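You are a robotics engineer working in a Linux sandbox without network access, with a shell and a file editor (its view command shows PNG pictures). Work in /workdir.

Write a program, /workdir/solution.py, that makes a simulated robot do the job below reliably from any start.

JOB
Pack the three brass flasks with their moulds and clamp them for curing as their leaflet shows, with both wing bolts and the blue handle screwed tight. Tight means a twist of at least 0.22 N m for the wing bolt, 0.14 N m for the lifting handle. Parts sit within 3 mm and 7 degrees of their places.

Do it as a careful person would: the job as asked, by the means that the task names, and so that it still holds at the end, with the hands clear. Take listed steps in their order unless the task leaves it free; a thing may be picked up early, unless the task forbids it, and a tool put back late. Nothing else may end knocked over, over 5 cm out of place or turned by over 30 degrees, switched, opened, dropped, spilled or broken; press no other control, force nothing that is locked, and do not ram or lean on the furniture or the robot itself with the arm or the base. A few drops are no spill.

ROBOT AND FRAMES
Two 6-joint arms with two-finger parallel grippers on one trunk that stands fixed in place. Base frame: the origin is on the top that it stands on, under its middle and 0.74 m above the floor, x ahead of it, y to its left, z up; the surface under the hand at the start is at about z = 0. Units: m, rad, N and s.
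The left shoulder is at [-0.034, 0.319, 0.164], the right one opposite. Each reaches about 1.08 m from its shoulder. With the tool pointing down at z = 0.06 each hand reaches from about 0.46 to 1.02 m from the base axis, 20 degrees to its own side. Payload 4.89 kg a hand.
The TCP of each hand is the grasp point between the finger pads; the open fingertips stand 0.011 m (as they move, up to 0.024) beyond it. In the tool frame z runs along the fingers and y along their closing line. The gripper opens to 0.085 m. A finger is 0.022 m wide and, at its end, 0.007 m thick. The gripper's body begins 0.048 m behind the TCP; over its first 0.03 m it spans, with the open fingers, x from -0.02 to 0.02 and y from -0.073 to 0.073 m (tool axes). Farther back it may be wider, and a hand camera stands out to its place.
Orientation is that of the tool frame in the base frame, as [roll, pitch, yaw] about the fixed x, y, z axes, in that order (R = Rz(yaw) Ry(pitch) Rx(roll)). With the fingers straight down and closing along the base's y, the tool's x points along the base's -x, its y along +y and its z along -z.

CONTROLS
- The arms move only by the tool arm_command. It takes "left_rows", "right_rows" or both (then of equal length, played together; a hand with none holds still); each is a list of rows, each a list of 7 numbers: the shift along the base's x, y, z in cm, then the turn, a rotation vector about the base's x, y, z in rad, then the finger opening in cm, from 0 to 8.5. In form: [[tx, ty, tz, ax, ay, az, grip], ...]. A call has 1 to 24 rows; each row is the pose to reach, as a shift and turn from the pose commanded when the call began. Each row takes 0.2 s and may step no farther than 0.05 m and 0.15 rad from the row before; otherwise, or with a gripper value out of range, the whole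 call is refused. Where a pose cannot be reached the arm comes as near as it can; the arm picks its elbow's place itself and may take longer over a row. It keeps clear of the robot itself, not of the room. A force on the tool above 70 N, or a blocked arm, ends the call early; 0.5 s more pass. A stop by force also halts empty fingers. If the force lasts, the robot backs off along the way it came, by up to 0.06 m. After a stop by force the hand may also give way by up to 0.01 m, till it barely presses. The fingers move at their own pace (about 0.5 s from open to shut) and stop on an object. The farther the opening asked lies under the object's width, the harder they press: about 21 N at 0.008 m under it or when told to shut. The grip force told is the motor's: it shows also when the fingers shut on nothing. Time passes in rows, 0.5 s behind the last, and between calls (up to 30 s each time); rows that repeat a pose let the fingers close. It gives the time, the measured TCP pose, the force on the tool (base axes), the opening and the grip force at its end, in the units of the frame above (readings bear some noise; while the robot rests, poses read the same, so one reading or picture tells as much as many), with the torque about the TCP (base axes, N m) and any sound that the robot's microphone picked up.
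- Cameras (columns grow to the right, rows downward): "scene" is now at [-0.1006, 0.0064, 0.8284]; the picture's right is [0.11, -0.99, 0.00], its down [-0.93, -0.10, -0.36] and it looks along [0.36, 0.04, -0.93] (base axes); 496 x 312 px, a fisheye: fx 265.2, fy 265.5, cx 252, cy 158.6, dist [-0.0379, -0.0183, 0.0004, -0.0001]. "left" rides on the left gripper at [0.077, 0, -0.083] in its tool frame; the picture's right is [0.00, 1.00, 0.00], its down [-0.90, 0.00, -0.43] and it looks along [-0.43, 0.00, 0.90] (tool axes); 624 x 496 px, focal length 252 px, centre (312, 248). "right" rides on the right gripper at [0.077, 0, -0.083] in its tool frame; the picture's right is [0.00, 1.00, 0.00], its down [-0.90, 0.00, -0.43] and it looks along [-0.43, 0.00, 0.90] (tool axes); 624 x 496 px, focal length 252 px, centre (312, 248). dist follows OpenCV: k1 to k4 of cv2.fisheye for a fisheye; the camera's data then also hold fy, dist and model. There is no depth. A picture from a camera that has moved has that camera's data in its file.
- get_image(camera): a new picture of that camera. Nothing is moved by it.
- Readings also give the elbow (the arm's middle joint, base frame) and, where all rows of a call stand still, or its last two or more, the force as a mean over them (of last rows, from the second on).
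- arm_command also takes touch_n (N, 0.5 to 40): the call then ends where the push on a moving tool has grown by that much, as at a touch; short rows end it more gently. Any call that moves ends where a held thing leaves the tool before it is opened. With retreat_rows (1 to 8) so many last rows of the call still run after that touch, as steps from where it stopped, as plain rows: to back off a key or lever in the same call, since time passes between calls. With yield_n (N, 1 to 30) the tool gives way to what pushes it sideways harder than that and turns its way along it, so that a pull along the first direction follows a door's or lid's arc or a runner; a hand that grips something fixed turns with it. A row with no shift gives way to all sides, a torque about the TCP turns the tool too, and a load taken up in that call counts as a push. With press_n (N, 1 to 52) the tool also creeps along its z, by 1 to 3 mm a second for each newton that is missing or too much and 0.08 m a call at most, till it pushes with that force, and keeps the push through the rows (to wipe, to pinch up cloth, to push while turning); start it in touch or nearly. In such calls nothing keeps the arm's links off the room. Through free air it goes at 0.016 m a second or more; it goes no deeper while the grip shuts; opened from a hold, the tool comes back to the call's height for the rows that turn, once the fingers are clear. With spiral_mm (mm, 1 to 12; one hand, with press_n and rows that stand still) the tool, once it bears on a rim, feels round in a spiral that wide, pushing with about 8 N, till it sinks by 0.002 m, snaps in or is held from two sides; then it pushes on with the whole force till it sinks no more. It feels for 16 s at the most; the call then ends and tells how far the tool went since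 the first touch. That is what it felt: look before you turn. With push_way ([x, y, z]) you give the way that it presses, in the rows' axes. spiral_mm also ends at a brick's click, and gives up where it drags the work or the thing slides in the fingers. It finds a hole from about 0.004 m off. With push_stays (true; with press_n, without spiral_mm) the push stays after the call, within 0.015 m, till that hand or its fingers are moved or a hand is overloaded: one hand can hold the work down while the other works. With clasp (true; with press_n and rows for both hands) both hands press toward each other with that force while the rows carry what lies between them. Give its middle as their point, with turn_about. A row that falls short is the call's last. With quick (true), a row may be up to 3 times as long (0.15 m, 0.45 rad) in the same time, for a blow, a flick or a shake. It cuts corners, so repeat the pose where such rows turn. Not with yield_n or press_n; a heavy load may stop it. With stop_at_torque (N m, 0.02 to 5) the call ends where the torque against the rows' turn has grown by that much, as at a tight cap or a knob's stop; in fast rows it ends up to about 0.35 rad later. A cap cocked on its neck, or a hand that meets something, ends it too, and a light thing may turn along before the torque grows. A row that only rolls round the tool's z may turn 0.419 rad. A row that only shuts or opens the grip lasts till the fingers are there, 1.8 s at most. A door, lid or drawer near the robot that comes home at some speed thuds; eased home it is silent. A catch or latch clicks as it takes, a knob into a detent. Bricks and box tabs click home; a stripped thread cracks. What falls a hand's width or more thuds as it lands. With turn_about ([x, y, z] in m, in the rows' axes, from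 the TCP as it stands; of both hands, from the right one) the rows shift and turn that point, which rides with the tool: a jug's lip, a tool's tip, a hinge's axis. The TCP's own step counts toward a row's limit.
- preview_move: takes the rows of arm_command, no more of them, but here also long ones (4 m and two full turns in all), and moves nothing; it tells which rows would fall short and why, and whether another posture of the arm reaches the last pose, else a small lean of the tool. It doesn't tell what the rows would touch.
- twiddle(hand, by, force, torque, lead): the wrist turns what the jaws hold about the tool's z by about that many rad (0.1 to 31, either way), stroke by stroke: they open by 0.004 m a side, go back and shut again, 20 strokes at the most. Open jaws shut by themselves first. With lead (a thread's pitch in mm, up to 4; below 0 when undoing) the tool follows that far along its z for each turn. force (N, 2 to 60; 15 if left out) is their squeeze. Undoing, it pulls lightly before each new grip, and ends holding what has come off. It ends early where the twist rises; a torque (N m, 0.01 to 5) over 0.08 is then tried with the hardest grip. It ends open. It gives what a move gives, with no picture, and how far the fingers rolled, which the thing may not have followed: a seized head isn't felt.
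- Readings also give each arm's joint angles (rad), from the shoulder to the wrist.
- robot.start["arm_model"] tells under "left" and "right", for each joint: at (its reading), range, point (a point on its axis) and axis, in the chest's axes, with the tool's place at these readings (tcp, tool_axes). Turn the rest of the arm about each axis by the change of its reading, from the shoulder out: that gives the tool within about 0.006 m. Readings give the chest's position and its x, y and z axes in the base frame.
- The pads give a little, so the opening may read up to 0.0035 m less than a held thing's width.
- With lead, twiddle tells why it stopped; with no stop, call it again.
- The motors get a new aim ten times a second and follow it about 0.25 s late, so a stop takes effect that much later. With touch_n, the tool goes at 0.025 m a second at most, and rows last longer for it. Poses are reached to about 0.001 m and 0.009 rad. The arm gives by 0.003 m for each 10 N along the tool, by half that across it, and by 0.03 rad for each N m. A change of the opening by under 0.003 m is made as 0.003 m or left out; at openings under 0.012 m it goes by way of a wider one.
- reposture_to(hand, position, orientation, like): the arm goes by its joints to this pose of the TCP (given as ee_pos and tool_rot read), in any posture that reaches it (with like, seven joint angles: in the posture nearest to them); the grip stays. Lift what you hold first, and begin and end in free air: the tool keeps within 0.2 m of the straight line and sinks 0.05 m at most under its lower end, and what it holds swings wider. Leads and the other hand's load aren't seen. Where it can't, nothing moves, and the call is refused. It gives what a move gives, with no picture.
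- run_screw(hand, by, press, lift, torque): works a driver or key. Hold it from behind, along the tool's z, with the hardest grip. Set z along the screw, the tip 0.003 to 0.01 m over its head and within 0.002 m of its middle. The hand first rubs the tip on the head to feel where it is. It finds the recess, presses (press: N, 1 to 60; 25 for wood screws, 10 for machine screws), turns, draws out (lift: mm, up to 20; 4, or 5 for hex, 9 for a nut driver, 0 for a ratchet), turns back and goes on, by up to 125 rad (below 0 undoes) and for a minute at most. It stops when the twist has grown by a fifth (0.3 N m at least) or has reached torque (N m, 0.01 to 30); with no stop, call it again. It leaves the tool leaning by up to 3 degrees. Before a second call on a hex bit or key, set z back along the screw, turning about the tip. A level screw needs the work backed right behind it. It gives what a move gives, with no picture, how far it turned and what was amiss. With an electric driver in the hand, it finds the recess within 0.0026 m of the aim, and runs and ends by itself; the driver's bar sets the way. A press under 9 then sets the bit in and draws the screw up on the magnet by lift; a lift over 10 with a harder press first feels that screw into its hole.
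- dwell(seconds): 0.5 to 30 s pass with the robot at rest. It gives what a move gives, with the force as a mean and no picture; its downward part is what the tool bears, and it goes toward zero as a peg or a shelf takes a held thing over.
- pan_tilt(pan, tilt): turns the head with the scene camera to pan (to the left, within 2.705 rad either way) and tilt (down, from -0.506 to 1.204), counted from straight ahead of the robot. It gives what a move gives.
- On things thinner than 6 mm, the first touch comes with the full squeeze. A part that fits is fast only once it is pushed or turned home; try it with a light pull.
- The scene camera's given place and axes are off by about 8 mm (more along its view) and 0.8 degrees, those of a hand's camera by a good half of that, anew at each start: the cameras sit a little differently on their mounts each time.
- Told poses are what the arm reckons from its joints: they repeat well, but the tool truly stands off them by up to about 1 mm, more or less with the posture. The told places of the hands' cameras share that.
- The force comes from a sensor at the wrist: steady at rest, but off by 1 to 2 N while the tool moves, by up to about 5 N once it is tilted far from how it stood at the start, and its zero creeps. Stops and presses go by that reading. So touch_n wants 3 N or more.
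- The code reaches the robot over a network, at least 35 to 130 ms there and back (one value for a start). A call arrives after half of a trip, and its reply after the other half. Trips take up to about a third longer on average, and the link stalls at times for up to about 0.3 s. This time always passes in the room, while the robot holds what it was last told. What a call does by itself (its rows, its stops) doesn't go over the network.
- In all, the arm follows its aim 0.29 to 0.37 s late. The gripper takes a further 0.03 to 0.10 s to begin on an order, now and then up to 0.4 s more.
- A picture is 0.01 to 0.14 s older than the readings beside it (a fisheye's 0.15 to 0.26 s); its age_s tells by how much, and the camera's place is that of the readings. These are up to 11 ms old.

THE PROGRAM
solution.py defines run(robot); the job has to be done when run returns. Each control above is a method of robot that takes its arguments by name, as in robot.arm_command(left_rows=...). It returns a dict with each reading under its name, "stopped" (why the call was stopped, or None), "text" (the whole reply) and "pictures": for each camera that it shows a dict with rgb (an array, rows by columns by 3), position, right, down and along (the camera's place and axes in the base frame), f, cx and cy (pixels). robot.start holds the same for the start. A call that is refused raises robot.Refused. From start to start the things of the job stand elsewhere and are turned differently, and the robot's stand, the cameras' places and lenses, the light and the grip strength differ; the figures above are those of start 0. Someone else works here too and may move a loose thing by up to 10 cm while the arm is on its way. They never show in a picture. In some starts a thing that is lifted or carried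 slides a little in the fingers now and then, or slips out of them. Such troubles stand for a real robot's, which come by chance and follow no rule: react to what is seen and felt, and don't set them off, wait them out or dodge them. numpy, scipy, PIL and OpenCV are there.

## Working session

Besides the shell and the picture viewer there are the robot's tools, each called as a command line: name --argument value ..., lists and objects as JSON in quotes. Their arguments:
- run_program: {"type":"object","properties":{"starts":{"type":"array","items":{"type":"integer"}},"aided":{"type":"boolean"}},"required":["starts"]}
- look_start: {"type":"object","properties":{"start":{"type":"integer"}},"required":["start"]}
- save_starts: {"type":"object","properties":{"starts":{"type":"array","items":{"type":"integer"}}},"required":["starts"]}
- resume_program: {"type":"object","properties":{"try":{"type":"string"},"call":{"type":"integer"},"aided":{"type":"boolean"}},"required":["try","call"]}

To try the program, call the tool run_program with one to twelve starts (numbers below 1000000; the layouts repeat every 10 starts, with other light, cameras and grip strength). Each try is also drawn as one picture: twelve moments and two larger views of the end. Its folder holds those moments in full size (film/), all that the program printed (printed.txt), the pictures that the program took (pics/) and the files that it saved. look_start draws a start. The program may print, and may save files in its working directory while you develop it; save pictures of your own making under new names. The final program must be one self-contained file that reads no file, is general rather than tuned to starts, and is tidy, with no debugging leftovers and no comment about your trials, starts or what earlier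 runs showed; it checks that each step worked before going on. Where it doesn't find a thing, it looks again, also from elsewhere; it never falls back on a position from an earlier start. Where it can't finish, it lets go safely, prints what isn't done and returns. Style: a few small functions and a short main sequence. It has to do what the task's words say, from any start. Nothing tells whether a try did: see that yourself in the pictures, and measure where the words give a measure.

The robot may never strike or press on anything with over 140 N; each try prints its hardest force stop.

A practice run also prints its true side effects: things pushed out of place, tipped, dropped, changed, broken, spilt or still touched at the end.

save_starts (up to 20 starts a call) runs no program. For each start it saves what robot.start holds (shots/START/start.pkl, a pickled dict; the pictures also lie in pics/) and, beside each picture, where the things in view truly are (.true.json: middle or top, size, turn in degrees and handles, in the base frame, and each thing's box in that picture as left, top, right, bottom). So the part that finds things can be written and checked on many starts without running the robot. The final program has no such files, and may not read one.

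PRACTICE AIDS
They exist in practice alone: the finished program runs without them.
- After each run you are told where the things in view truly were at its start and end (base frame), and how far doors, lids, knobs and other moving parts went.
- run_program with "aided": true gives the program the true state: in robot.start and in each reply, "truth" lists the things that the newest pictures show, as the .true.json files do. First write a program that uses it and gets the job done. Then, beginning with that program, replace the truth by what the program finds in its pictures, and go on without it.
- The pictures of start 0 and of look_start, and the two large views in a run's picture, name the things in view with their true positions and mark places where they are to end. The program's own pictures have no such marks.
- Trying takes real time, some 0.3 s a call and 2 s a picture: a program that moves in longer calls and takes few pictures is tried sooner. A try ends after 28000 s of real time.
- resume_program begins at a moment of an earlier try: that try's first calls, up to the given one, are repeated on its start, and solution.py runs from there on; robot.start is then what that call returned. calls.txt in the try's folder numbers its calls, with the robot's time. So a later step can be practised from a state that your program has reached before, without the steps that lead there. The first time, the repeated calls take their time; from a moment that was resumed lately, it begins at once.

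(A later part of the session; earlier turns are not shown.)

```bash
cd /workdir; cat dev/p3_vision.py
```

```text
# ---------------------------------------------------------------- seeing

CAMERA = shift(0.077, 0, -0.083) @ turn("y", -0.4443) @ turn("z", np.pi / 2)

# How far a pose is trusted before a fit: shifts and turns along the thing's own axes.
UPRIGHT = np.array([0.005, 0.005, 1e-5, 1e-4, 1e-4, 0.1])
LEANING = np.array([0.004, 0.004, 2e-4, 0.02, 0.02, 0.1])
LOOSE = np.array([0.004, 0.004, 0.004, 0.05, 0.05, 0.05])
IN_JAWS = np.array([0.004, 5e-4, 0.003, 0.005, 0.1, 0.005])
MOUNT = np.array([0.008, 0.008, 0.008, 0.015, 0.015, 0.015, 0.001])


class View:
    """A picture of a hand camera. `mount` is its arm's correction: six for the camera, one for the table's height."""

    def __init__(self, picture, mount, opening):
        rgb = np.log(cv2.GaussianBlur(picture["rgb"].astype("f4"), (0, 0), 0.6) + 12)
        red, green, blue = cv2.split(rgb)
        self.colours = np.dstack([(red + green + blue) / 3, (red - blue) * 1.2, (red + blue - 2 * green) * 0.6])
        self.focus, self.centre, self.mount = picture["f"], np.array([picture["cx"], picture["cy"]]), mount
        self.told = shift(*picture["position"])
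        self.told[:3, :3] = Rotation.from_matrix(np.c_[picture["right"], picture["down"], picture["along"]]).as_matrix()
        self.clear = np.zeros(red.shape, "u1")
        self.clear[4:-4, 4:-4] = 1
        spheres = hand_spheres(opening)
        for point, radius in zip(apply(inv(CAMERA @ twist(mount)), spheres[:, :3]), spheres[:, 3]):
            if point[2] > radius + 0.005:
                pixel = np.int32(self.centre + self.focus * point[:2] / point[2])
                cv2.circle(self.clear, pixel.tolist(), int(self.focus * radius / point[2]) + 2, 0, -1)
        plain = self.colours[::4, ::4][self.clear[::4, ::4] > 0]
        self.colours -= np.median(plain, axis=0)

    @property
    def pose(self):
        return shift(z=self.mount[6]) @ self.told @ twist(self.mount)

    def pixels(self, points):
        local = apply(inv(self.pose), points)
        return (self.centre + self.focus * local[..., :2] / np.maximum(local[..., 2:], 1e-3)).astype("f4")

    def shows(self, points):
        return cv2.remap(self.clear, np.atleast_2d(self.pixels(points))[None], None, cv2.INTER_NEAREST)[0] > 0


def hidden(solids, points, eye, skin):
    """Which points have a solid, thinned by skin, between them and the eye."""
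    near = solids[..., :3] @ points.T + solids[..., 3:] + skin
    far = (solids[..., :3] @ eye + solids[..., 3] + skin)[..., None]
    crossing = near / np.where(near == far, 1e-12, near - far)
    enter = np.where(near > 0, np.where(far > 0, 2, crossing), 0).max(1)
    leave = np.where(far > 0, np.where(near > 0, -1, crossing), 1).min(1)
    return (enter < leave).any(0)


def visible_edges(view, thing, scene):
    """The indices of the thing's edge points that the view should show."""
    edges, eye = thing.kind.edges, view.pose[:3, 3]
    own_eye = apply(inv(thing.pose), eye)
    facing = [((own_eye - edges[:, :3]) * edges[:, k:k + 3]).sum(1) > 0 for k in (6, 9)]
    points = apply(thing.pose, edges[:, :3])
    index = np.flatnonzero(np.where(edges[:, 12] > 0, facing[0] ^ facing[1], facing[0] | facing[1]) & view.shows(points))
    index = index[~hidden(thing.kind.solids, edges[index, :3], own_eye, 3e-4)]
    ray = unit(eye - points.mean(0))
    for other in scene:
        if other is not thing and len(index) and norm(np.cross(other.place - points.mean(0), ray)) < 0.16:
            index = index[~hidden(other.solids, points[index], eye, 2e-4)]
    return index


def match_edges(view, points, tangents, reach):
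    """Looks across each edge for a step in colour; gives the normals, the steps' offsets and their strengths."""
    pixels = view.pixels(points)
    along = unit(view.pixels(points + tangents * MM) - pixels)
    across = along[:, ::-1] * [1, -1]
    steps = np.arange(-reach - 1, reach + 1.01, 0.5)
    grid = pixels[:, None, None] + steps[:, None, None] * across[:, None, None] \
        + np.array([[-1.5], [0], [1.5]]) * along[:, None, None]
    samples = cv2.remap(view.colours, grid.reshape(len(points), -1, 2).astype("f4"), None, cv2.INTER_CUBIC,
                        borderMode=cv2.BORDER_REPLICATE).reshape(len(points), -1, 3, 3).mean(2)
    slope = norm(samples[:, 2:] - samples[:, :-2], axis=2)
    before, here, after, steps = slope[:, :-2], slope[:, 1:-1], slope[:, 2:], steps[2:-2]
    peaks = here * ((here >= before) & (here > after))
    best = np.arange(len(points)), np.argmax(np.sqrt(peaks) * np.exp(-0.8 * (steps / reach) ** 2), axis=1)
    between = (before - after)[best] / np.minimum((before - 2 * here + after)[best], -1e-6)
    return across, steps[best[1]] + 0.25 * np.clip(between, -1, 1), peaks[best]


def matches(view, thing, index, reach):
    """Offsets (px) and strengths of the picture's edges, and how they change with the thing's pose and the mount."""
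    own, camera = thing.kind.edges[index], view.pose
    points = apply(thing.pose, own[:, :3])
    across, offsets, strengths = match_edges(view, points, own[:, 3:6] @ thing.pose[:3, :3].T, reach)
    local = apply(inv(camera), points)
    in_camera = np.c_[across, -(across * local[:, :2]).sum(1) / local[:, 2]] * view.focus / local[:, 2:]
    in_base = in_camera @ camera[:3, :3].T
    in_thing = in_base @ thing.pose[:3, :3]
    return offsets, strengths, np.c_[in_thing, np.cross(own[:, :3] - thing.kind.points.mean(0), in_thing),
                                     -in_camera, -np.cross(local, in_camera), -in_base[:, 2]]


def fit(views, things, trust, scene=(), reaches=(7, 7, 5, 4, 3, 2, 2), mount=None):
    """Moves the things, and the camera's mount if given, till their edges lie on those in the views."""
    starts, count = [thing.pose for thing in things], 6 * len(things)
    stiffness = np.r_[np.tile(trust, len(things)), MOUNT * (1e-6 if mount is None else 1)] ** -2.0
    state = np.r_[np.zeros(count), np.zeros(7) if mount is None else mount]
    for turn_no, reach in enumerate(reaches):
        if turn_no % 3 == 0:
            seen = [(view, k, visible_edges(view, thing, scene)) for view in views for k, thing in enumerate(things)]
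        normal, pull = np.diag(stiffness), -stiffness * state
        for view, k, index in seen:
            if len(index) >= 8:
                offsets, strengths, slopes = matches(view, things[k], index, reach)
                weights = strengths ** 2 / (strengths ** 2 + 0.05 ** 2) / (1 + (offsets / (0.3 * reach)) ** 2)
                columns = np.r_[6 * k:6 * k + 6, count:count + 7]
                normal[np.ix_(columns, columns)] += slopes.T @ (slopes * weights[:, None])
                pull[columns] += slopes.T @ (weights * offsets)
        state += np.linalg.solve(normal, pull)
        for thing, start, step in zip(things, starts, state[:count].reshape(-1, 6)):
            middle = thing.kind.points.mean(0)
            thing.pose = start @ shift(*middle) @ twist(step) @ shift(*-middle)
        if mount is not None:
            mount[:] = state[count:]


def support(views, thing, scene=()):
    """The share of the thing's edges that the views bear out, 0 to 1; near views count most."""
    found = total = 0.0
    for view in views:
        index = visible_edges(view, thing, scene)
        if len(index) >= 8:
            offsets, strengths, slopes = matches(view, thing, index, 2)
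            weights = (slopes[:, :3] ** 2).sum(1)
            found += weights @ (np.minimum(strengths / 0.06, 1) * np.exp(-offsets ** 2))
            total += weights.sum()
    return found / max(total, 1e-9)


# ---------------------------------------------------------------- finding

CELL = 0.002
TABLE = np.stack(np.meshgrid(np.arange(0.0, 0.68, CELL), np.arange(-0.82, 0.32, CELL), indexing="ij"), axis=-1)


def mosaic(views, height):
    """The views seen from above at a height and blended: colours, and edges as doubled-angle vectors."""
    points = np.dstack([TABLE, np.full(TABLE.shape[:2], height)])
    total, weights = 0.0, 1e-3
    for view in views:
        pixels, rays = view.pixels(points), view.pose[:3, 3] - points
        colours = cv2.remap(view.colours, pixels, None, cv2.INTER_LINEAR)
        dx, dy = (cv2.Sobel(colours, cv2.CV_32F, *order, scale=0.125) for order in ((0, 1), (1, 0)))
        edges = np.dstack([(dx ** 2 - dy ** 2).sum(2), (2 * dx * dy).sum(2)])
        edges /= (dx ** 2 + dy ** 2).sum(2, keepdims=True) + 0.03 ** 2
        weight = cv2.remap(view.clear, pixels, None, cv2.INTER_NEAREST) * (rays[..., 2] / (rays ** 2).sum(2)) ** 6
        total, weights = total + np.dstack([colours, edges]) * weight[..., None], weights + weight
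    blend = (total / weights[..., None]).astype("f4")
    return blend[..., :3], cv2.GaussianBlur(blend[..., 3:], (0, 0), 0.9)


def correlate(image, points, values):
    """For each cell, the mean of image x values at the points around it."""
    cells = np.round(points / CELL).astype(int)
    half = np.abs(cells).max()
    kernel = np.zeros((2 * half + 1, 2 * half + 1), "f4")
    np.add.at(kernel, tuple((cells + half).T), values / len(points))
    return cv2.filter2D(image, -1, kernel, borderType=cv2.BORDER_CONSTANT)


def proposals(views, kind, rest, count):
    """The likeliest poses of a kind that lies as `rest` does, each with how well its colour agrees."""
    edges = kind.edges[(kind.edges[:, 12] == 0) & (np.maximum(kind.edges[:, 6:9] @ rest[2, :3], kind.edges[:, 9:12] @ rest[2, :3]) > 0.5)]
    points, tangents = apply(rest, edges[:, :3]), edges[:, 3:6] @ rest[:3, :3].T
    height = points[norm(points[:, :2], axis=1).argmax(), 2]
    level = np.abs(points[:, 2] - height) < 0.008
    points, angles = points[level, :2], 2 * np.arctan2(tangents[level, 1], tangents[level, 0])
    colours, steps = mosaic(views, height)
    spread = np.r_[0.4, [0.12 + 0.22 * norm(kind.colour[1:])] * 2]
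    alike = np.exp(-0.5 * (((colours - kind.colour) / spread) ** 2).sum(2)).astype("f4")
    scores, tints, yaws = [], [], np.arange(0, np.pi, np.pi if kind.is_round else 10 * DEG)
    for yaw in yaws:
        turned = points @ turn("z", yaw)[:2, :2].T
        tint = correlate(alike, turned * 0.92, 1.0)
        if not kind.is_round:
            middle = correlate(alike, turned * 0.3, 1.0)
            tint *= 1 - middle if kind.hollow else np.sqrt(np.abs(middle))
        outline = correlate(steps[..., 0].copy(), turned, -np.cos(angles + 2 * yaw)) \
            + correlate(steps[..., 1].copy(), turned, -np.sin(angles + 2 * yaw))
        scores.append(outline * tint)
        tints.append(tint)
    scores = np.array(scores)
    best = scores.max(0)
    peaks = np.argwhere((best == cv2.dilate(best, np.ones((15, 15)))) & (best > 0.02))
    found = []
    for i, j in sorted(peaks, key=lambda cell: -best[tuple(cell)])[:count]:
        k = scores[:, i, j].argmax()
        found.append((Thing(kind, shift(*TABLE[i, j]) @ turn("z", yaws[k] - np.pi) @ rest), tints[k][i, j]))
    return found


IN_RACK = {HANDLE: shift(z=0.027), BOLT: shift(z=0.004)}


def identify(views, kinds, scene=(), least=0.33):
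    """Finds things of the listed kinds clear of those in the scene; each place goes to the kind that fits it best."""
    rated = []
    for kind in dict.fromkeys(kinds):
        for thing, tint in proposals(views, kind, IN_RACK.get(kind, np.eye(4)), 7 if kind.colour[1] > 0.7 else 4):
            fit(views, [thing], UPRIGHT, scene, reaches=(5, 5, 4, 3, 2))
            rated.append((support(views, thing, scene) * min(1.0, tint / 0.45), thing))
    found, wanted = [], list(kinds)
    for score, thing in sorted(rated, key=lambda pair: -pair[0]):
        if score > least and thing.kind in wanted and all(norm((thing.place - other.place)[:2]) > 0.025
                                                          for other in [*scene, *found]):
            found.append(thing)
            wanted.remove(thing.kind)
    return found


def best_fit(views, kind, poses, trust, scene):
    """The thing that the views bear out best, fitted from each of the poses, and its support."""
    things = [Thing(kind, pose) for pose in poses]
    for thing in things:
        fit(views, [thing], trust, scene)
    return max(((thing, support(views, thing, scene)) for thing in things), key=lambda pair: pair[1])


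def rack_round(views, handle):
    """The grey rack shows poorly from afar, so it is sought round the blue handle that stands in its middle."""
    poses = [shift(*handle.place[:2]) @ turn("z", -yaw) for yaw in np.arange(0, np.pi, 10 * DEG)]
    return best_fit(views, RACK, poses, UPRIGHT * [0.3, 0.3, 1, 1, 1, 1], [handle])


def boundary(brightness, middle, yaws, least):
    """The nearest long straight edge on the table beyond `least`, as a frame on it with x pointing outward."""
    gaps, along = np.meshgrid(np.arange(least, least + 0.25, CELL), np.arange(-0.14, 0.14, 0.005), indexing="ij")
    frames, steps = [shift(*middle) @ turn("z", yaw) for yaw in yaws], []
    for frame in frames:
        cells = (apply(frame, np.dstack([gaps, along, 0 * gaps]))[..., :2] - TABLE[0, 0]) / CELL
        band = cv2.remap(brightness, cells[..., ::-1].astype("f4"), None, cv2.INTER_LINEAR, borderMode=cv2.BORDER_REPLICATE)
        steps.append(np.abs(np.median(band[2:] - band[:-2], axis=1)))
    strongest = np.max(steps, axis=0)
    peaks = np.flatnonzero((strongest > 0.5 * strongest.max()) & (strongest >= np.roll(strongest, -1)))
    return frames[np.argmax(steps, axis=0)[peaks[0]]] @ shift(x=gaps[peaks[0] + 1, 0])
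```

```bash
cd /workdir; cat dev/p4_motion.py dev/p5_survey.py
```

```text
# ---------------------------------------------------------------- moving

WIDE, PLAY, SQUEEZE = 0.085, 0.009, 0.008
RISE, PITCH = 0.055, 0.00125


class Arm:
    """An arm with its hand and camera. `aim` is the pose last commanded, `load` the thing held, in the tool frame."""

    def __init__(self, robot, side):
        self.robot, self.side, self.reading = robot, side, robot.start
        self.mount, self.sightings = np.zeros(7), []
        self.aim, self.opening, self.load = self.pose, WIDE, None

    def read(self, name):
        return np.array(self.reading[f"{self.side}_{name}"])

    @property
    def pose(self):
        pose = shift(*self.read("ee_pos") + self.mount[6] * UP)
        pose[:3, :3] = Rotation.from_euler("xyz", self.read("tool_rot")).as_matrix()
        return pose

    @property
    def joints(self):
        return np.delete(self.read("joint angles"), 2)

    @property
    def hand(self):
        """Spheres round the hand and what it holds."""
        if self.load is None:
            return hand_spheres(self.opening)
        points = apply(self.load.pose, self.load.kind.points[::6])
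        return np.vstack([hand_spheres(self.load.kind.width), np.c_[points, np.full(len(points), 0.003)]])

    def holds(self, kind):
        return abs(self.read("grip_width") - kind.width) < 0.003

    def play(self, steps, **stop):
        """Plays six-vectors counted from the aim, and tells whether the stop asked for ended them."""
        rows = [[*(step * [100, 100, 100, 1, 1, 1]).tolist(), 100 * self.opening] for step in steps]
        self.reading = self.robot.arm_command(**{f"{self.side}_rows": rows}, **stop)
        way, stopped = steps[-1], self.reading["stopped"]
        self.aim = moved(self.aim, way)
        if stopped and way.any():
            self.aim = moved(self.aim, way * (offset(self.aim, self.pose) @ way) / (way @ way))
        miss = offset(self.aim, self.pose)
        astray = norm(miss[:3]) > 0.005 or norm(miss[3:]) > 0.05 or stopped and not stop
        self.aim = self.pose if astray else moved(self.aim, 0.2 * miss)
        if self.load and not self.holds(self.load.kind):
            name, self.load = self.load.kind.name, None
            raise Failed(f"the {name} left the fingers")
        if astray:
            raise Failed(stopped or f"the {self.side} arm fell short")
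        return bool(stopped)

    def grip(self, opening):
        self.opening = opening
        self.play([np.zeros(6)])

    def line(self, pose, **stop):
        way = offset(self.aim, pose)
        count = int(max(norm(way[:3]) / 0.04, norm(way[3:]) / 0.13)) + 1
        return self.play([way * (k + 1) / count for k in range(count)], **stop)

    def roll(self, angle, pace=0.41, **stop):
        """Turns clockwise about the vertical, sinking as a thread does; turns back level."""
        way = np.array([0, 0, -PITCH * max(angle, 0) / (2 * np.pi), 0, 0, -angle])
        count = int(abs(angle) / pace) + 1
        return self.play([way * (k + 1) / count for k in range(count)], **stop)

    def sweep(self, start, end):
        """Moves along a straight line in joint space."""
        ends = np.linspace(start, end, 25)
        steps = np.array([offset(*pair) for pair in itertools.pairwise(forward(self.side, q)[0] for q in ends)])
        count = int(24 * max(norm(steps[:, :3], axis=1).max() / 0.04, norm(steps[:, 3:], axis=1).max() / 0.125)) + 1
        poses = [forward(self.side, q)[0] for q in [*np.linspace(start, end, count + 1)[1:], end]]
        for first in range(0, len(poses), 24):
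            self.play([offset(self.aim, pose) for pose in poses[first:first + 24]])

    def look(self):
        """A new view; its `tool` is the tool's pose as the camera's steadier readings give it."""
        picture = self.robot.get_image(camera=self.side)["pictures"][self.side]
        view = View(picture, self.mount, float(self.read("grip_width")))
        camera = shift(z=self.mount[6]) @ view.told
        self.sightings.append(offset(CAMERA, inv(self.pose) @ camera))
        view.tool = camera @ inv(moved(CAMERA, np.mean(self.sightings, axis=0)))
        return view


# ---------------------------------------------------------------- keeping clear

READY = np.array([0.0, 0.0, 0.5, 0.5, np.pi / 2, 0.0])
REST = {"left": READY, "right": np.array([1.2, 0.0, 0.4, 0.4, np.pi / 2, 1.2])}
MAST = np.vstack([beads((0, 0, 0, 52), (0, 0, 60, 52), 3), beads((55, 0, 105, 32), (-60, 0, 105, 40), 5),
                  beads((15, 0, 120, 38), (-240, 0, 730, 38), 18), beads((-100, 0, 840, 85), (-200, 0, 840, 85), 2)])
PEDESTAL = beads((60, -420, 0, 76), (60, -420, 170, 66), 5)
LEVERS = np.array([0.8, 0.8, 0.6, 0.35, 0.3, 0.1])


def ridge(frame, profile, left=-2000, right=2000):
    """A solid with a profile of (x, z) in mm, drawn out along the frame's y."""
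    return planes_of(prism(np.array(profile, float), left, right, axes=(0, 2, 1))) @ inv(frame)


def floor(height):
    return ridge(shift(z=height), [(-2000, 0), (2000, 0), (2000, -500), (-2000, -500)])


class Bench:
    """The things on the table, those of them that are packed, and the solids of the room."""

    def __init__(self, robot):
        self.left, self.right = self.arms = [Arm(robot, side) for side in ("left", "right")]
        self.things, self.packed = [], []
        self.room = [floor(0.06), ridge(np.eye(4), [(300, 0), (900, 0), (900, 200), (300, 200)])]

    def other(self, arm):
        return self.right if arm is self.left else self.left

    def loose(self, kind):
        return [thing for thing in self.things if thing.kind is kind and thing not in self.packed]


class Space:
    """All that one arm has to keep clear of, with the other arm where it is or at the given joints."""

    def __init__(self, bench, arm, other_joints=None, extra=()):
        other = bench.other(arm)
        tool, links = forward(other.side, other.joints if other_joints is None else other_joints)
        self.side, self.pedestal = arm.side, carried(MIRROR[arm.side], PEDESTAL)
        self.spheres = np.vstack([MAST, carried(MIRROR[other.side], PEDESTAL), links, carried(tool, other.hand)])
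        self.solids = np.vstack([[*bench.room, *extra], *(thing.solids for thing in bench.things)])

    def pinch(self, joints, hand, margin=0.0):
        """By how much the arm lacks ample room, in mm; infinite where it comes too close to something."""
        if joints is None:
            return np.inf
        tool, links = forward(self.side, joints)
        hand = carried(tool, hand)
        own = np.vstack([hand, links])
        heights = np.maximum(self.solids[..., :3] @ own[:, :3].T + self.solids[..., 3:], 0)
        gaps = np.minimum(np.hypot(heights[:, :20].max(1), heights[:, 20:].max(1)).min(0), apart(own, self.spheres))
        gaps[:len(hand)] = np.minimum(gaps[:len(hand)], apart(hand, np.vstack([self.pedestal, links[:20]])))
        gaps, radii = gaps - margin, own[:, 3]
        return np.inf if (gaps < 1.1 * radii).any() else max((1.7 * radii - gaps).max(), 0) / MM

    def pinch_at(self, poses, hand):
        """The worst pinch over tool poses that follow each other without the wrist having to unwind."""
        joints = [inverse(self.side, pose) for pose in poses]
        if any(q is None for q in joints) or np.abs(np.diff(joints, axis=0)).max(initial=0) > 1.5:
            return np.inf
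        worst = 0.0
        for q in joints:
            worst = max(worst, self.pinch(q, hand)) if worst < np.inf else worst
        return worst

    def is_free(self, start, end, hand, margin=0.0):
        count = int(span(start, end) / 0.02) + 2
        return all(self.pinch(q, hand, margin) < np.inf for q in np.linspace(start, end, count)[1:])

    def has_exit(self, pose, hand):
        joints = inverse(self.side, pose)
        return any(self.pinch(q, hand, 0.014) < np.inf for q in exits(self, joints, hand))


def apart(spheres, others):
    """How far the middle of each sphere lies from the nearest of the others."""
    return (cdist(spheres[:, :3], others[:, :3]) - others[:, 3]).min(1)


def span(*joints):
    return (np.abs(np.diff(joints, axis=0)) @ LEVERS).sum()


def exits(space, joints, hand):
    """The joints themselves and those that can be reached from them by rising or drawing back."""
    tool, upright = forward(space.side, joints)[0], np.r_[joints[0], READY[1:5], joints[5]]
    ways = [inverse(space.side, shift(z=height) @ tool) for height in (0.04, 0.08, 0.13, 0.2)]
    ways += [joints + share * (upright - joints) for share in (0.15, 0.3, 0.6, 1.0)]
    return (tuple(q) for q in [joints, *ways] if q is not None and (q is joints or space.is_free(joints, q, hand)))


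def route(bench, arm, goal):
    """The shortest of some ways over the things to the goal's joints, with a wide margin if there is one."""
    start, hand = arm.joints, arm.hand
    near, far = Space(bench, arm), Space(bench, arm, extra=[floor(0.028)])
    if near.pinch(goal, hand) < np.inf:
        ends = [list(exits(near, joints, hand)) for joints in (start, goal)]
        for margin in (0.014, 0.004):
            is_free = functools.cache(lambda a, b: far.is_free(np.array(a), np.array(b), hand, margin))
            firsts, lasts = ([q for q in end if is_free(q, q)] for end in ends)
            ways = [(a, *hub, b) for a in firsts for b in lasts for hub in ([], [tuple(READY)])]
            for way in sorted(ways, key=lambda way: span(start, *way, goal)):
                if all(is_free(*leg) for leg in itertools.pairwise(way)):
                    return [start, *way, goal]
    raise NoWay(f"the {arm.side} arm finds no free way")


def swing(bench, arm, goal):
    for leg in itertools.pairwise(route(bench, arm, goal)):
        if span(*leg):
            arm.sweep(*leg)


def travel(bench, arm, pose):
    swing(bench, arm, inverse(arm.side, pose))


def rest(bench, arm):
    if span(arm.joints, REST[arm.side]) > 0.03:
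        swing(bench, arm, REST[arm.side])


# ---------------------------------------------------------------- surveying

KIT = [BASE, PLATE, HANDLE, *MOULDS, *[LOWER, UPPER, LID] * 3, SPRING, SPRING]
OVERVIEW = [shift(0.3, y, z) @ pointing_down(yaw * DEG, tilt * DEG) for y, z, yaw, tilt in (
    (0.12, 0.3, 90, 0), (-0.08, 0.3, 90, 0), (-0.27, 0.3, 90, 0), (-0.41, 0.28, 90, 20), (-0.26, 0.28, 170, 0), (0, 0.28, 180, 0))]
ANGLES = [(180, 0), (180, 25), (90, 25), (90, -20), (20, 15), (270, 20), (270, -20), (135, 0), (225, 0)]


def vantages(place, distance=0.25):
    """Tool poses from which the camera sees a place from many sides."""
    sight = apply(CAMERA, np.array([0, -0.14, 1]) * distance)
    return [shift(*place) @ pointing_down(yaw * DEG, tilt * DEG) @ shift(*-sight) for yaw, tilt in ANGLES]


def views_from(bench, arm, poses, count=6):
    """Views from the first of the poses that the arm can get to."""
    views, arm.opening = [], WIDE
    for pose in poses:
        with contextlib.suppress(NoWay):
            if len(views) < count:
                travel(bench, arm, pose)
                views.append(arm.look())
    return views


def room_round(views, base, parts):
    """The table, the wall on the right, the leaflet's board ahead, and the unknown things left of the parts."""
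    brightness = mosaic(views, 0.0)[0][..., 0].copy()
    x, y = np.vstack([apply(part.pose, part.kind.points) for part in parts])[:, :2].T - base.place[:2, None]
    wall = boundary(brightness, base.place[:2] + [0.09, 0], [-np.pi / 2], -y.min())
    board = boundary(brightness, base.place[:2] + [0, 0.08], np.arange(-6, 6.1, 0.75) * DEG, x.max() - 0.015)
    others = shift(y=base.place[1] + y.max() + 0.012) @ turn("z", np.pi / 2)
    return [floor(0.0), ridge(wall, [(0, 0), (500, 0), (500, 2000), (0, 2000)]),
            ridge(board, [(0, 0), (500, 0), (500, 270), (143, 270)]),
            ridge(others, [(0, 0), (900, 0), (900, 140), (40, 140)], right=-200)]


def calibrate(bench, arm, views=()):
    """Finds how the camera sits on the hand, from views of the flat parts from several sides."""
    rest(bench, bench.other(arm))
    views = [*views, *views_from(bench, arm, vantages(bench.packed[0].place), 5)]
    flat = [thing for thing in bench.things if thing.kind in (BASE, PLATE, LOWER, UPPER, LID)]
    fit(views, flat, UPRIGHT * 0.001, bench.things, (12, 9, 7, 6, 5, 4), arm.mount)
    fit(views, flat, UPRIGHT, bench.things, (7, 6, 5, 4, 3, 2, 2, 2), arm.mount)
    if np.median([support(views, thing, bench.things) for thing in flat]) < 0.45:
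        raise Failed(f"the {arm.side} camera could not be calibrated")


def missing(bench):
    wanted = [*KIT, BOLT, BOLT]
    for thing in bench.things:
            wanted.remove(thing.kind)
    return wanted


def recognise(bench, views):
    """Replaces the loose things by those that the views show."""
    racks = bench.loose(RACK)
    bench.things = list(bench.packed)
    bench.things += identify(views, [kind for kind in missing(bench) if kind is not BOLT], bench.packed)
    for handle in bench.loose(HANDLE):
        racks = [rack_round(views, handle)[0]]
    bench.things += racks
    for rack, x in itertools.product(racks, RACK_HOLES):
        bolt, score = best_fit(views, BOLT, [rack.pose @ shift(x * MM) @ IN_RACK[BOLT]], LEANING, bench.things)
        if score > 0.35 and BOLT in missing(bench):
            bench.things.append(bolt)


def search(bench, views):
    """Finds the loose things anew; while some are missing, it looks from further places."""
    recognise(bench, views)
    for arm, y in ((bench.left, -0.25), (bench.left, 0.05), (bench.right, -0.4), (bench.left, -0.1)):
        if missing(bench):
            rest(bench, bench.other(arm))
            views = views + views_from(bench, arm, vantages([0.3, y, 0], 0.36), 4)
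            recognise(bench, views)
    if missing(bench):
        raise Failed(f"the {missing(bench)[0].name} is not to be found")


def survey(bench):
    """Finds the kit and the room round it, and calibrates both hand cameras."""
    arm = bench.left
    travel(bench, arm, OVERVIEW[0])
    swing(bench, bench.right, READY)
    rest(bench, bench.right)
    views = views_from(bench, arm, OVERVIEW)
    anchors = [thing for kind in (BASE, PLATE, UPPER, *MOULDS[1:])
               for thing, _ in proposals(views, kind, np.eye(4), KIT.count(kind))]
    fit(views, anchors, UPRIGHT, anchors, (9, 9, 7, 6, 5, 4, 3, 3), arm.mount)
    search(bench, views)
    bench.packed = bench.loose(BASE)
    bench.room = room_round(views, bench.packed[0], [thing for thing in bench.things if thing.kind in KIT])
    calibrate(bench, arm, views)
    calibrate(bench, bench.right)
```

```bash
cd /workdir; cat dev/p6_job.py dev/hooks.py dev/build.sh
```

```text
# ---------------------------------------------------------------- choosing a grip

SPINS = [turn("z", k * 30 * DEG) for k in range(12)]
Plan = collections.namedtuple("Plan", "cost arm grip opening aside spin end_spin")


def grip_on(kind, tilt=0.0):
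    """The tool's pose in a part's frame, with the fingers' lowest corner at the part's `tip`."""
    reach, half = fingertip(kind.width), 0.011
    back = shift((reach - half) * np.sin(tilt), 0, kind.tip + reach * np.cos(tilt) + half * abs(np.sin(tilt)))
    return back @ pointing_down(0, tilt)


@functools.cache
def grips(kind):
    """Ways to take a part, plainest first: cost, the tool's pose in the part's frame, opening, sideways approach."""
    shifts = [(x, z) for x in ((0, 12, -12) if kind in (LOWER, UPPER, LID, PLATE) else [0])
              for z in ((0, 6) if kind in (LOWER, UPPER) else [0])]
    asides = [0] if kind in IN_RACK else (0, 35, -35)
    ways = [(abs(tilt) / 12 + abs(x) / 4 + z / 2 + (9 - play) / 1.5 + abs(aside) / 10,
             shift(x * MM, 0, z * MM) @ grip_on(kind, tilt * DEG), kind.width + play * MM, aside * MM)
            for tilt, (x, z), play, aside in itertools.product(range(-48, 49, 8), shifts, (9, 5), asides)]
    return sorted(ways, key=lambda way: way[0])


def approach(pose, aside=0.0, height=RISE):
    """The tool's poses on its way up from a grip: straight at first, then also along the fingers' closing line."""
    return [pose] + [shift(z=0.02 + share * (height - 0.02)) @ pose @ shift(y=share * aside) for share in (0, 0.3, 0.6, 1)]


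def headroom(bench, goal):
    """How far over its goal a part is carried: clear of the stack, on which only the screws may stand higher."""
    top = max(apply(part.pose, part.kind.points)[:, 2].max() for part in bench.packed if part.kind not in IN_RACK)
    return max(RISE, top + 0.022 - goal[2, 3]) if norm((goal[:3, 3] - bench.packed[0].place)[:2]) < 0.07 else RISE


def best_plan(bench, thing, goal, extra=()):
    """The way to take a thing to its goal that leaves the most room, with turns of their frames; or None."""
    kind, height, best, least = thing.kind, headroom(bench, goal), None, np.inf
    for arm, handicap in ((bench.left, 0.0), (bench.right, 12.0)):
        space = Space(bench, arm, REST[bench.other(arm).side], extra)
        for (cost, grip, opening, aside), spin in itertools.product(grips(kind), SPINS[::1 if kind.is_round else 6]):
            if cost + handicap >= least:
                break
            path, hand = approach(thing.pose @ spin @ grip, aside), hand_spheres(opening)
            cost += handicap + 0.3 * norm(offset(arm.aim, path[0])[3:]) + space.pinch_at(path, hand)
            if cost >= least or not space.has_exit(path[-1], hand):
                continue
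            same_way = SPINS[0 if (thing.pose @ spin)[:3, 0] @ goal[:3, 0] > 0 else 6]
            for end_spin in SPINS if kind.is_round or kind is BOLT else [same_way]:
                end = approach(goal @ end_spin @ grip, height=height)
                total = cost + 0.3 * norm(offset(path[0], end[0])[3:])
                if total < least and (total := total + space.pinch_at(end, hand_spheres(kind.width + PLAY))) < least:
                    best, least = Plan(total, arm, grip, opening, aside, spin, end_spin), total
    return best


def hardship(bench, thing):
    """The cost of taking a thing once the flasks stand at their full height."""
    base = bench.packed[0]
    plan = best_plan(bench, thing, base.pose @ shift(z=0.15), [planes_of(prism(OCTAGON, 0, 143)) @ inv(base.pose)])
    return plan.cost if plan else np.inf


def free_spots(bench, kind, near):
    """Poses on the table, nearest first, with room for a part and for the fingers."""
    base = bench.packed[0]
    taken = np.vstack([apply(thing.pose, thing.kind.points[::3])[:, :2] for thing in bench.things])
    spots = [shift(*base.place[:2] + [x, y]) @ turn("z", heading(base.pose))
             for x in np.arange(-0.16, 0.17, 0.02) for y in np.arange(-0.24, 0.21, 0.02)]
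    return sorted((spot for spot in spots if cdist(apply(spot, kind.points[::3])[:, :2], taken).min() > 0.028),
                  key=lambda spot: norm(spot[:2, 3] - near[:2]))


# ---------------------------------------------------------------- taking and placing

def refit(view, thing, scene, least=0.5):
    """Corrects a thing's pose from a near view, which has to bear it out."""
    fit([view], [thing], LEANING if thing.kind is BOLT else UPRIGHT, scene)
    if support([view], thing, scene) < least:
        raise Failed(f"the {thing.kind.name} is not where it should be")


def grasp(arm, kind, pose):
    """Comes down to a pose with open fingers and closes them on a part."""
    for stage in (shift(z=0.02) @ pose, pose):
        if arm.line(stage, touch_n=8) and arm.pose[2, 3] - pose[2, 3] > 0.002:
            raise Failed(f"the fingers met something beside the {kind.name}")
    arm.grip(kind.width - SQUEEZE)
    if not arm.holds(kind):
        raise Failed(f"the {kind.name} is not between the fingers")


def ungrasp(arm, kind):
    arm.load = None
    arm.grip(kind.width + PLAY)
    arm.line(shift(z=RISE) @ arm.aim)


def take(bench, thing, plan):
    """Looks at a thing from just above, grips it and lifts it."""
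    arm, thing.pose = plan.arm, thing.pose @ plan.spin
    rest(bench, bench.other(arm))
    arm.opening = plan.opening
    travel(bench, arm, approach(thing.pose @ plan.grip, plan.aside)[-1])
    refit(arm.look(), thing, bench.things)
    grasp(arm, thing.kind, thing.pose @ plan.grip)
    bench.things.remove(thing)
    arm.load = Thing(thing.kind, inv(plan.grip))
    arm.play([offset(arm.aim, pose) for pose in approach(arm.aim, plan.aside)])


def take_one(bench, kind, goal):
    """Lifts a part of a kind, first those that the growing stack would hem in; gives the plan."""
    things = bench.loose(kind)
    if len(things) > 1 and kind in (LOWER, UPPER, LID):
        things.sort(key=lambda thing: -hardship(bench, thing))
    for thing in things:
        if plan := best_plan(bench, thing, goal):
            take(bench, thing, plan)
            return plan
    raise NoWay(f"there is no room to take the {kind.name}")


def hover(bench, arm, goal):
    """Carries the load over its goal and measures how it lies in the fingers; gives the view and the load as seen."""
    travel(bench, arm, shift(z=headroom(bench, goal)) @ goal @ inv(arm.load.pose))
    view = arm.look()
    held = Thing(arm.load.kind, view.tool @ arm.load.pose)
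    fit([view], [held], IN_JAWS)
    if support([view], held) < 0.45:
        raise Failed(f"the {held.kind.name} has shifted in the fingers")
    arm.load.pose = inv(view.tool) @ held.pose
    return view, held


def set_down(bench, arm, goal, slack):
    """Lowers the load till it bears; lifts it again, and says so, if it stands more than slack too high."""
    pose = goal @ inv(arm.load.pose)
    above = shift(z=headroom(bench, goal)) @ pose
    arm.line(shift(z=-0.008) @ above)
    arm.line(shift(z=-0.005) @ pose, touch_n=8)
    seated = arm.pose[2, 3] - pose[2, 3] < slack
    if not seated:
        arm.line(above)
    return seated


def release(bench, arm, goal):
    """Lets go of the load at its goal, and gives it as it is seen to lie."""
    thing = Thing(arm.load.kind, goal)
    bench.things.append(thing)
    ungrasp(arm, thing.kind)
    refit(arm.look(), thing, bench.things)
    return thing


def seat_for(kind, carrier, place, base):
    """A part's pose on its carrier; those that sit in a pocket use its play to keep the stack over the base."""
    pose = carrier.pose @ place
    drift = offset(pose, base.pose) * [1, 1, 0, 0, 0, 0]
    drift[5] = (heading(base.pose) - heading(pose) + np.pi / 2) % np.pi - np.pi / 2
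    play = np.array([0.5 * MM] * 3 + [1.5 * DEG] * 3) * (kind in (LOWER, LID, PLATE))
    return moved(pose, np.clip(drift / 2, -play, play))


def install(bench, kind, carrier, z, x=0):
    """Puts a part of a kind on its carrier, z mm up and x mm along."""
    base = bench.packed[0]
    seat = functools.partial(seat_for, kind, carrier, shift(x * MM, 0, z * MM), base)
    plan = take_one(bench, kind, seat())
    arm, spin = plan.arm, plan.end_spin
    for _ in range(3):
        view, held = hover(bench, arm, seat() @ spin)
        for part in dict.fromkeys([base, carrier]):
            refit(view, part, [*bench.things, held], 0.35)
        if set_down(bench, arm, seat() @ spin, 0.008 if kind is SPRING else 0.0018):
            break
    else:
        raise Failed(f"the {kind.name} does not go into its place")
    thing = release(bench, arm, seat() @ spin)
    bench.packed.append(thing)
    return thing


def make_room(bench):
    """Moves the plate away in good time if the stack would come to stand in the way of taking it."""
    (plate,) = bench.loose(PLATE)
    if hardship(bench, plate) > 5:
        for spot in free_spots(bench, PLATE, plate.place):
            if hardship(bench, Thing(PLATE, spot)) < 4 and (plan := best_plan(bench, plate, spot)):
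                take(bench, plate, plan)
                hover(bench, plan.arm, spot @ plan.end_spin)
                set_down(bench, plan.arm, spot @ plan.end_spin, np.inf)
                return release(bench, plan.arm, spot @ plan.end_spin)


# ---------------------------------------------------------------- screwing

SNUG = 0.1
FINE_STEP = {HANDLE: 0.06, BOLT: 0.2}


def half_turn_start(space, thing):
    """The pinch and the tool's first pose of the half turn over a screw that has the most room."""
    options, hand = [(np.inf, None)], hand_spheres(thing.kind.width + PLAY)
    for spin in SPINS:
        start = shift(*thing.place) @ spin @ grip_on(thing.kind)
        poses = [start @ turn("z", angle) for angle in np.linspace(-0.2, np.pi + 0.2, 9)]
        pinch = space.pinch_at([shift(z=RISE) @ start, *poses], hand)
        if pinch < np.inf:
            options.append((pinch + abs(inverse(space.side, start)[5] + np.pi / 2), start))
    return min(options, key=lambda option: option[0])


def stroke(arm, kind, angle, torque, idle):
    """Turns the gripped screw by an angle, fast while it runs freely; tells whether it has reached the torque."""
    end, fast = heading(arm.aim) - angle, True
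    while (left := (heading(arm.aim) - end + 1) % (2 * np.pi) - 1) > 0.02:
        if fast and arm.roll(left, min(0.41, 4 * FINE_STEP[kind]), stop_at_torque=SNUG):
            fast = False
            continue
        if not fast:
            arm.roll(min(left, FINE_STEP[kind]))
        twist = abs(arm.read("ft_torque")[2] - idle)
        if twist >= torque:
            return True
        fast = twist < SNUG
    return False


def tighten(bench, arm, thing, torque):
    """Screws a thing down by half turns till it takes the torque."""
    kind = thing.kind
    pinch, start = half_turn_start(Space(bench, arm), thing)
    if pinch == np.inf:
        raise NoWay(f"there is no room to turn the {kind.name}")
    arm.opening = kind.width + PLAY
    travel(bench, arm, shift(z=RISE) @ start)
    refit(arm.look(), thing, bench.things)
    lead = 0.0 if kind.is_round else (heading(start) - heading(thing.pose)) % np.pi
    pose = shift(*apply(thing.pose, grip_on(kind)[:3, 3]) - start[:3, 3]) @ start
    arm.line(shift(z=RISE) @ pose @ turn("z", lead / 2))
    arm.line(shift(z=RISE) @ pose @ turn("z", lead))
    idle = arm.read("ft_torque")[2]
    grasp(arm, kind, pose @ turn("z", lead))
    for _ in range(18):
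        if stroke(arm, kind, np.pi - lead, torque, idle):
            thing.pose = arm.aim @ inv(grip_on(kind))
            return ungrasp(arm, kind)
        arm.grip(kind.width + PLAY)
        arm.roll(-np.pi)
        idle, lead = arm.read("ft_torque")[2], 0.0
        arm.grip(kind.width - SQUEEZE)
        if not arm.holds(kind):
            break
    raise Failed(f"the {kind.name} does not come tight")


def steadying_hold(bench, handle, springs):
    """The arm and the pose of a hold on a spring that leaves the other hand the most room to turn the handle."""
    best, least = None, np.inf
    for helper in (bench.right, bench.left):
        arm = bench.other(helper)
        space = Space(bench, helper, REST[arm.side])
        for tilt, spring, spin in itertools.product((50, -50, 38, -38), springs, SPINS):
            against = 0.02 * np.cross(UP, spring.place - handle.place)
            pose = shift(*spring.place + against) @ spin @ grip_on(SPRING, tilt * DEG)
            pinch = space.pinch_at(approach(pose), hand_spheres(SPRING.width + PLAY)) + 8 * (arm is bench.right)
            if pinch < least - 3:
                pinch += half_turn_start(Space(bench, arm, inverse(helper.side, pose)), handle)[0]
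                if pinch < least:
                    best, least = (helper, pose), pinch
    if best is None:
        raise NoWay("there is no room for both hands at the plate")
    return best


def tighten_handle(bench, handle, springs, torque):
    """One hand screws the handle in, while the other holds a spring on its collar so that the plate cannot turn."""
    helper, hold = steadying_hold(bench, handle, springs)
    arm = bench.other(helper)
    rest(bench, arm)
    helper.opening = SPRING.width + PLAY
    travel(bench, helper, shift(z=RISE) @ hold)
    grasp(helper, SPRING, hold)
    tighten(bench, arm, handle, torque)
    rest(bench, arm)
    ungrasp(helper, SPRING)


def tighten_bolt(bench, bolt, torque):
    by_left = half_turn_start(Space(bench, bench.left, REST["right"]), bolt)[0] < np.inf
    arm = bench.left if by_left else bench.right
    rest(bench, bench.other(arm))
    tighten(bench, arm, bolt, torque)


# ---------------------------------------------------------------- the job

def let_go(bench):
    """Sets down what is held, opens the fingers and raises the hands."""
    for arm in bench.arms:
        if arm.load:
            for spot in free_spots(bench, arm.load.kind, arm.aim[:3, 3]):
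                spin = min(SPINS[::6], key=lambda spin: norm(offset(spot @ spin, arm.aim @ arm.load.pose)[3:]))
                pose = spot @ spin @ inv(arm.load.pose)
                if Space(bench, arm).pinch_at(approach(pose), hand_spheres(arm.load.kind.width + PLAY)) < np.inf:
                    travel(bench, arm, shift(z=RISE) @ pose)
                    set_down(bench, arm, spot @ spin, np.inf)
                    break
        if arm.aim[2, 3] < 0.26:
            arm.load = None
            arm.grip(min(WIDE, max(arm.opening, float(arm.read("grip_width")) + PLAY * (arm.read("grasp_force") > 5))))
            arm.line(shift(z=0.04) @ arm.aim)


def persist(bench, step, *arguments):
    """Does a step; after a mishap it lets go, finds the loose things anew and tries again."""
    for _ in range(4):
        try:
            return step(bench, *arguments)
        except Failed as mishap:
            print(f"Trying again: {mishap}.")
            let_go(bench)
            rest(bench, bench.right)
            search(bench, views_from(bench, bench.left, OVERVIEW))
    return step(bench, *arguments)


def pack_and_clamp(bench):
    """The leaflet's steps; heights are in mm over the part below."""
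    survey(bench)
    persist(bench, make_room)
    top = bench.packed[0]
    for mould in MOULDS:
        lower = persist(bench, install, LOWER, top, 11 if top.kind is BASE else 9.05)
        persist(bench, install, mould, lower, 7)
        upper = persist(bench, install, UPPER, lower, 19)
        top = persist(bench, install, LID, upper, 15)
    plate = persist(bench, install, PLATE, top, 9.05)
    springs = [persist(bench, install, SPRING, plate, 14, x) for x in POSTS]
    handle = persist(bench, install, HANDLE, plate, 11.8)
    persist(bench, tighten_handle, handle, springs, 0.23)
    bolts = [persist(bench, install, BOLT, plate, -82, x) for x in POSTS]
    for torque, bolt in ((SNUG, bolts[0]), (0.32, bolts[1]), (0.32, bolts[0])):
        persist(bench, tighten_bolt, bolt, torque)
    for arm in bench.arms:
        rest(bench, arm)


def run(robot):
    bench = Bench(robot)
    try:
        pack_and_clamp(bench)
        print("Done.")
    except (Failed, robot.Refused) as reason:
        print(f"Not finished: {reason}.")
        with contextlib.suppress(Failed, robot.Refused):
            let_go(bench)


# ================================================================ development hooks
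import pickle as _pk, traceback as _tb
np.set_printoptions(precision=1, suppress=True, linewidth=250)
_LOG, _LOOKS, _S = open("log.txt", "w", buffering=1), [], dict(calls=0, clock=0.0, truth=[], bench=None)
def _log(*a): print("%4d %6.1f" % (_S["calls"], _S["clock"]), *a, file=_LOG)
def _name(a): return a.kind.name if isinstance(a, Thing) else a.name if isinstance(a, Kind) else a.side if isinstance(a, Arm) else "%.3g" % a if isinstance(a, (int, float)) else ""
def _d(a, b): d = offset(a, b); return np.r_[d[:3] * 1000, d[3:] / DEG]
def _truth(thing):
    key = {"lower half": "lower", "upper half": "upper", "pressure plate": "plate", "wing bolt": "bolt"}.get(thing.kind.name, thing.kind.name.split()[-1])
    c = apply(thing.pose, np.array([0, 0, thing.kind.points[:, 2].max() / 2]))
    T = [t for t in _S["truth"] if key in t["name"] and (key == "base" or "base" not in t["name"])]
    if not T: return ""
    t = min(T, key=lambda t: norm(np.array(t["centre"]) - c))
    return "err %s yaw %.1f tilt %s" % ((c - t["centre"]) * 1000, (heading(thing.pose) / DEG - t["yaw"] + 45) % 90 - 45, t.get("tilt"))
class _Robot:
    def __init__(s, r): s.r, s.start, s.Refused = r, r.start, r.Refused
    def __getattr__(s, n):
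        def call(**k):
            r = getattr(s.r, n)(**k); _S["calls"] += 1; _S["clock"] = r.get("clock", _S["clock"])
            if n == "get_image" and r.get("truth"): _S["truth"] = r["truth"]["things"] if isinstance(r["truth"], dict) else r["truth"]
            if n == "arm_command":
                side = "left" if "left_rows" in k else "right"
                if r.get("sound") or r["stopped"] and "as much as was asked" not in r["stopped"]: _log("   !", side, (r["stopped"] or "")[:230], r.get("sound") or "", r[side + "_force"])
            return r
        return call
def _wrap(name, after=None, before=None):
    f = globals()[name]
    def g(*a, **k):
        b = before(*a) if before else None
        try: r = f(*a, **k)
        except Failed as e:
            if after: _log(name, *map(_name, a), "FAILED", e)
            raise
        if after: _log(name, *[n for n in map(_name, a) if n], after(r, b, *a))
        return r
    globals()[name] = g
_look = Arm.look
def _lk(arm):
    v = _look(arm); b = _S["bench"]
    _LOOKS.append(dict(call=_S["calls"], side=arm.side, mount=arm.mount.copy(), opening=float(arm.read("grip_width")), tool=v.tool, aim=arm.aim, things=[(t.kind.name, t.pose) for t in b.things], load=arm.load and (arm.load.kind.name, arm.load.pose), truth=_S["truth"]))
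    _pk.dump(_LOOKS, open("looks.pkl", "wb")); return v
Arm.look = _lk
_wrap("calibrate", lambda r, _, b, a, *v: a.mount * 1000)
_wrap("recognise", lambda r, _, b, v: "%d views, missing %s" % (len(v), [k.name for k in missing(b)]))
_wrap("take", lambda r, _, b, t, p: "%s cost %.1f tilt %.0f aside %.0f w %.4f g %.1f" % (p.arm.side, p.cost, np.arcsin(-p.grip[0, 2]) / DEG, p.aside * 1000, p.arm.read("grip_width"), p.arm.read("grasp_force")))
_wrap("refit", lambda r, p, v, t, sc, *l: "s %.2f moved %s %s" % (support([v], t, sc), _d(p, t.pose)[[0, 1, 5]], _truth(t)), lambda v, t, *a: t.pose)
_wrap("hover", lambda r, p, b, a, g: "s %.2f slid %s miss %s %s" % (support([r[0]], r[1]), _d(np.eye(4), inv(p) @ a.load.pose), _d(a.aim, r[0].tool), _truth(r[1])), lambda b, a, g: a.load.pose)
_wrap("set_down", lambda r, _, b, a, g, s: "%s dz %.1f F %s %s" % (r, _S["dz"], _S["F"], _S["touched"]))
_line = Arm.line
def _ln(arm, pose, **stop):
    r = _line(arm, pose, **stop)
    if stop: _S.update(dz=(arm.pose[2, 3] - pose[2, 3]) * 1000 - 5, F=arm.read("force"), touched=r)
    return r
Arm.line = _ln
_wrap("stroke", lambda r, h, a, k, ang, tq, idle: "%s turned %.2f z %.4f T %.2f idle %.2f F %s" % (r, (h - heading(a.aim)) % (2 * np.pi), a.pose[2, 3], a.read("ft_torque")[2], idle, a.read("force")), lambda a, *r: heading(a.aim))
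_wrap("tighten", lambda r, _, b, *a: "")
def _save(b, step, *a):
    _pk.dump(dict(things=[(t.kind.name, t.pose) for t in b.things], packed=[b.things.index(t) for t in b.packed], room=b.room, arms=[(x.mount, x.sightings, x.aim, x.opening) for x in b.arms]), open("state%04d.pkl" % _S["calls"], "wb"))
    _log("==", step.__name__, *map(_name, a))
_wrap("persist", None, _save)
_init = Bench.__init__
def _bi(b, robot): _init(b, robot); _S["bench"] = b
Bench.__init__ = _bi
_run = run
def run(robot):
    try: _run(_Robot(robot))
    except Exception: _log(_tb.format_exc()); raise
    finally: _log("end")
cd /workdir/dev; cat p1_geometry.py p2_shapes.py p3_vision.py p4_motion.py p5_survey.py p6_job.py $* > ../solution.py; python3 -m py_compile ../solution.py && wc -l ../solution.py; rm -rf ../__pycache__
```

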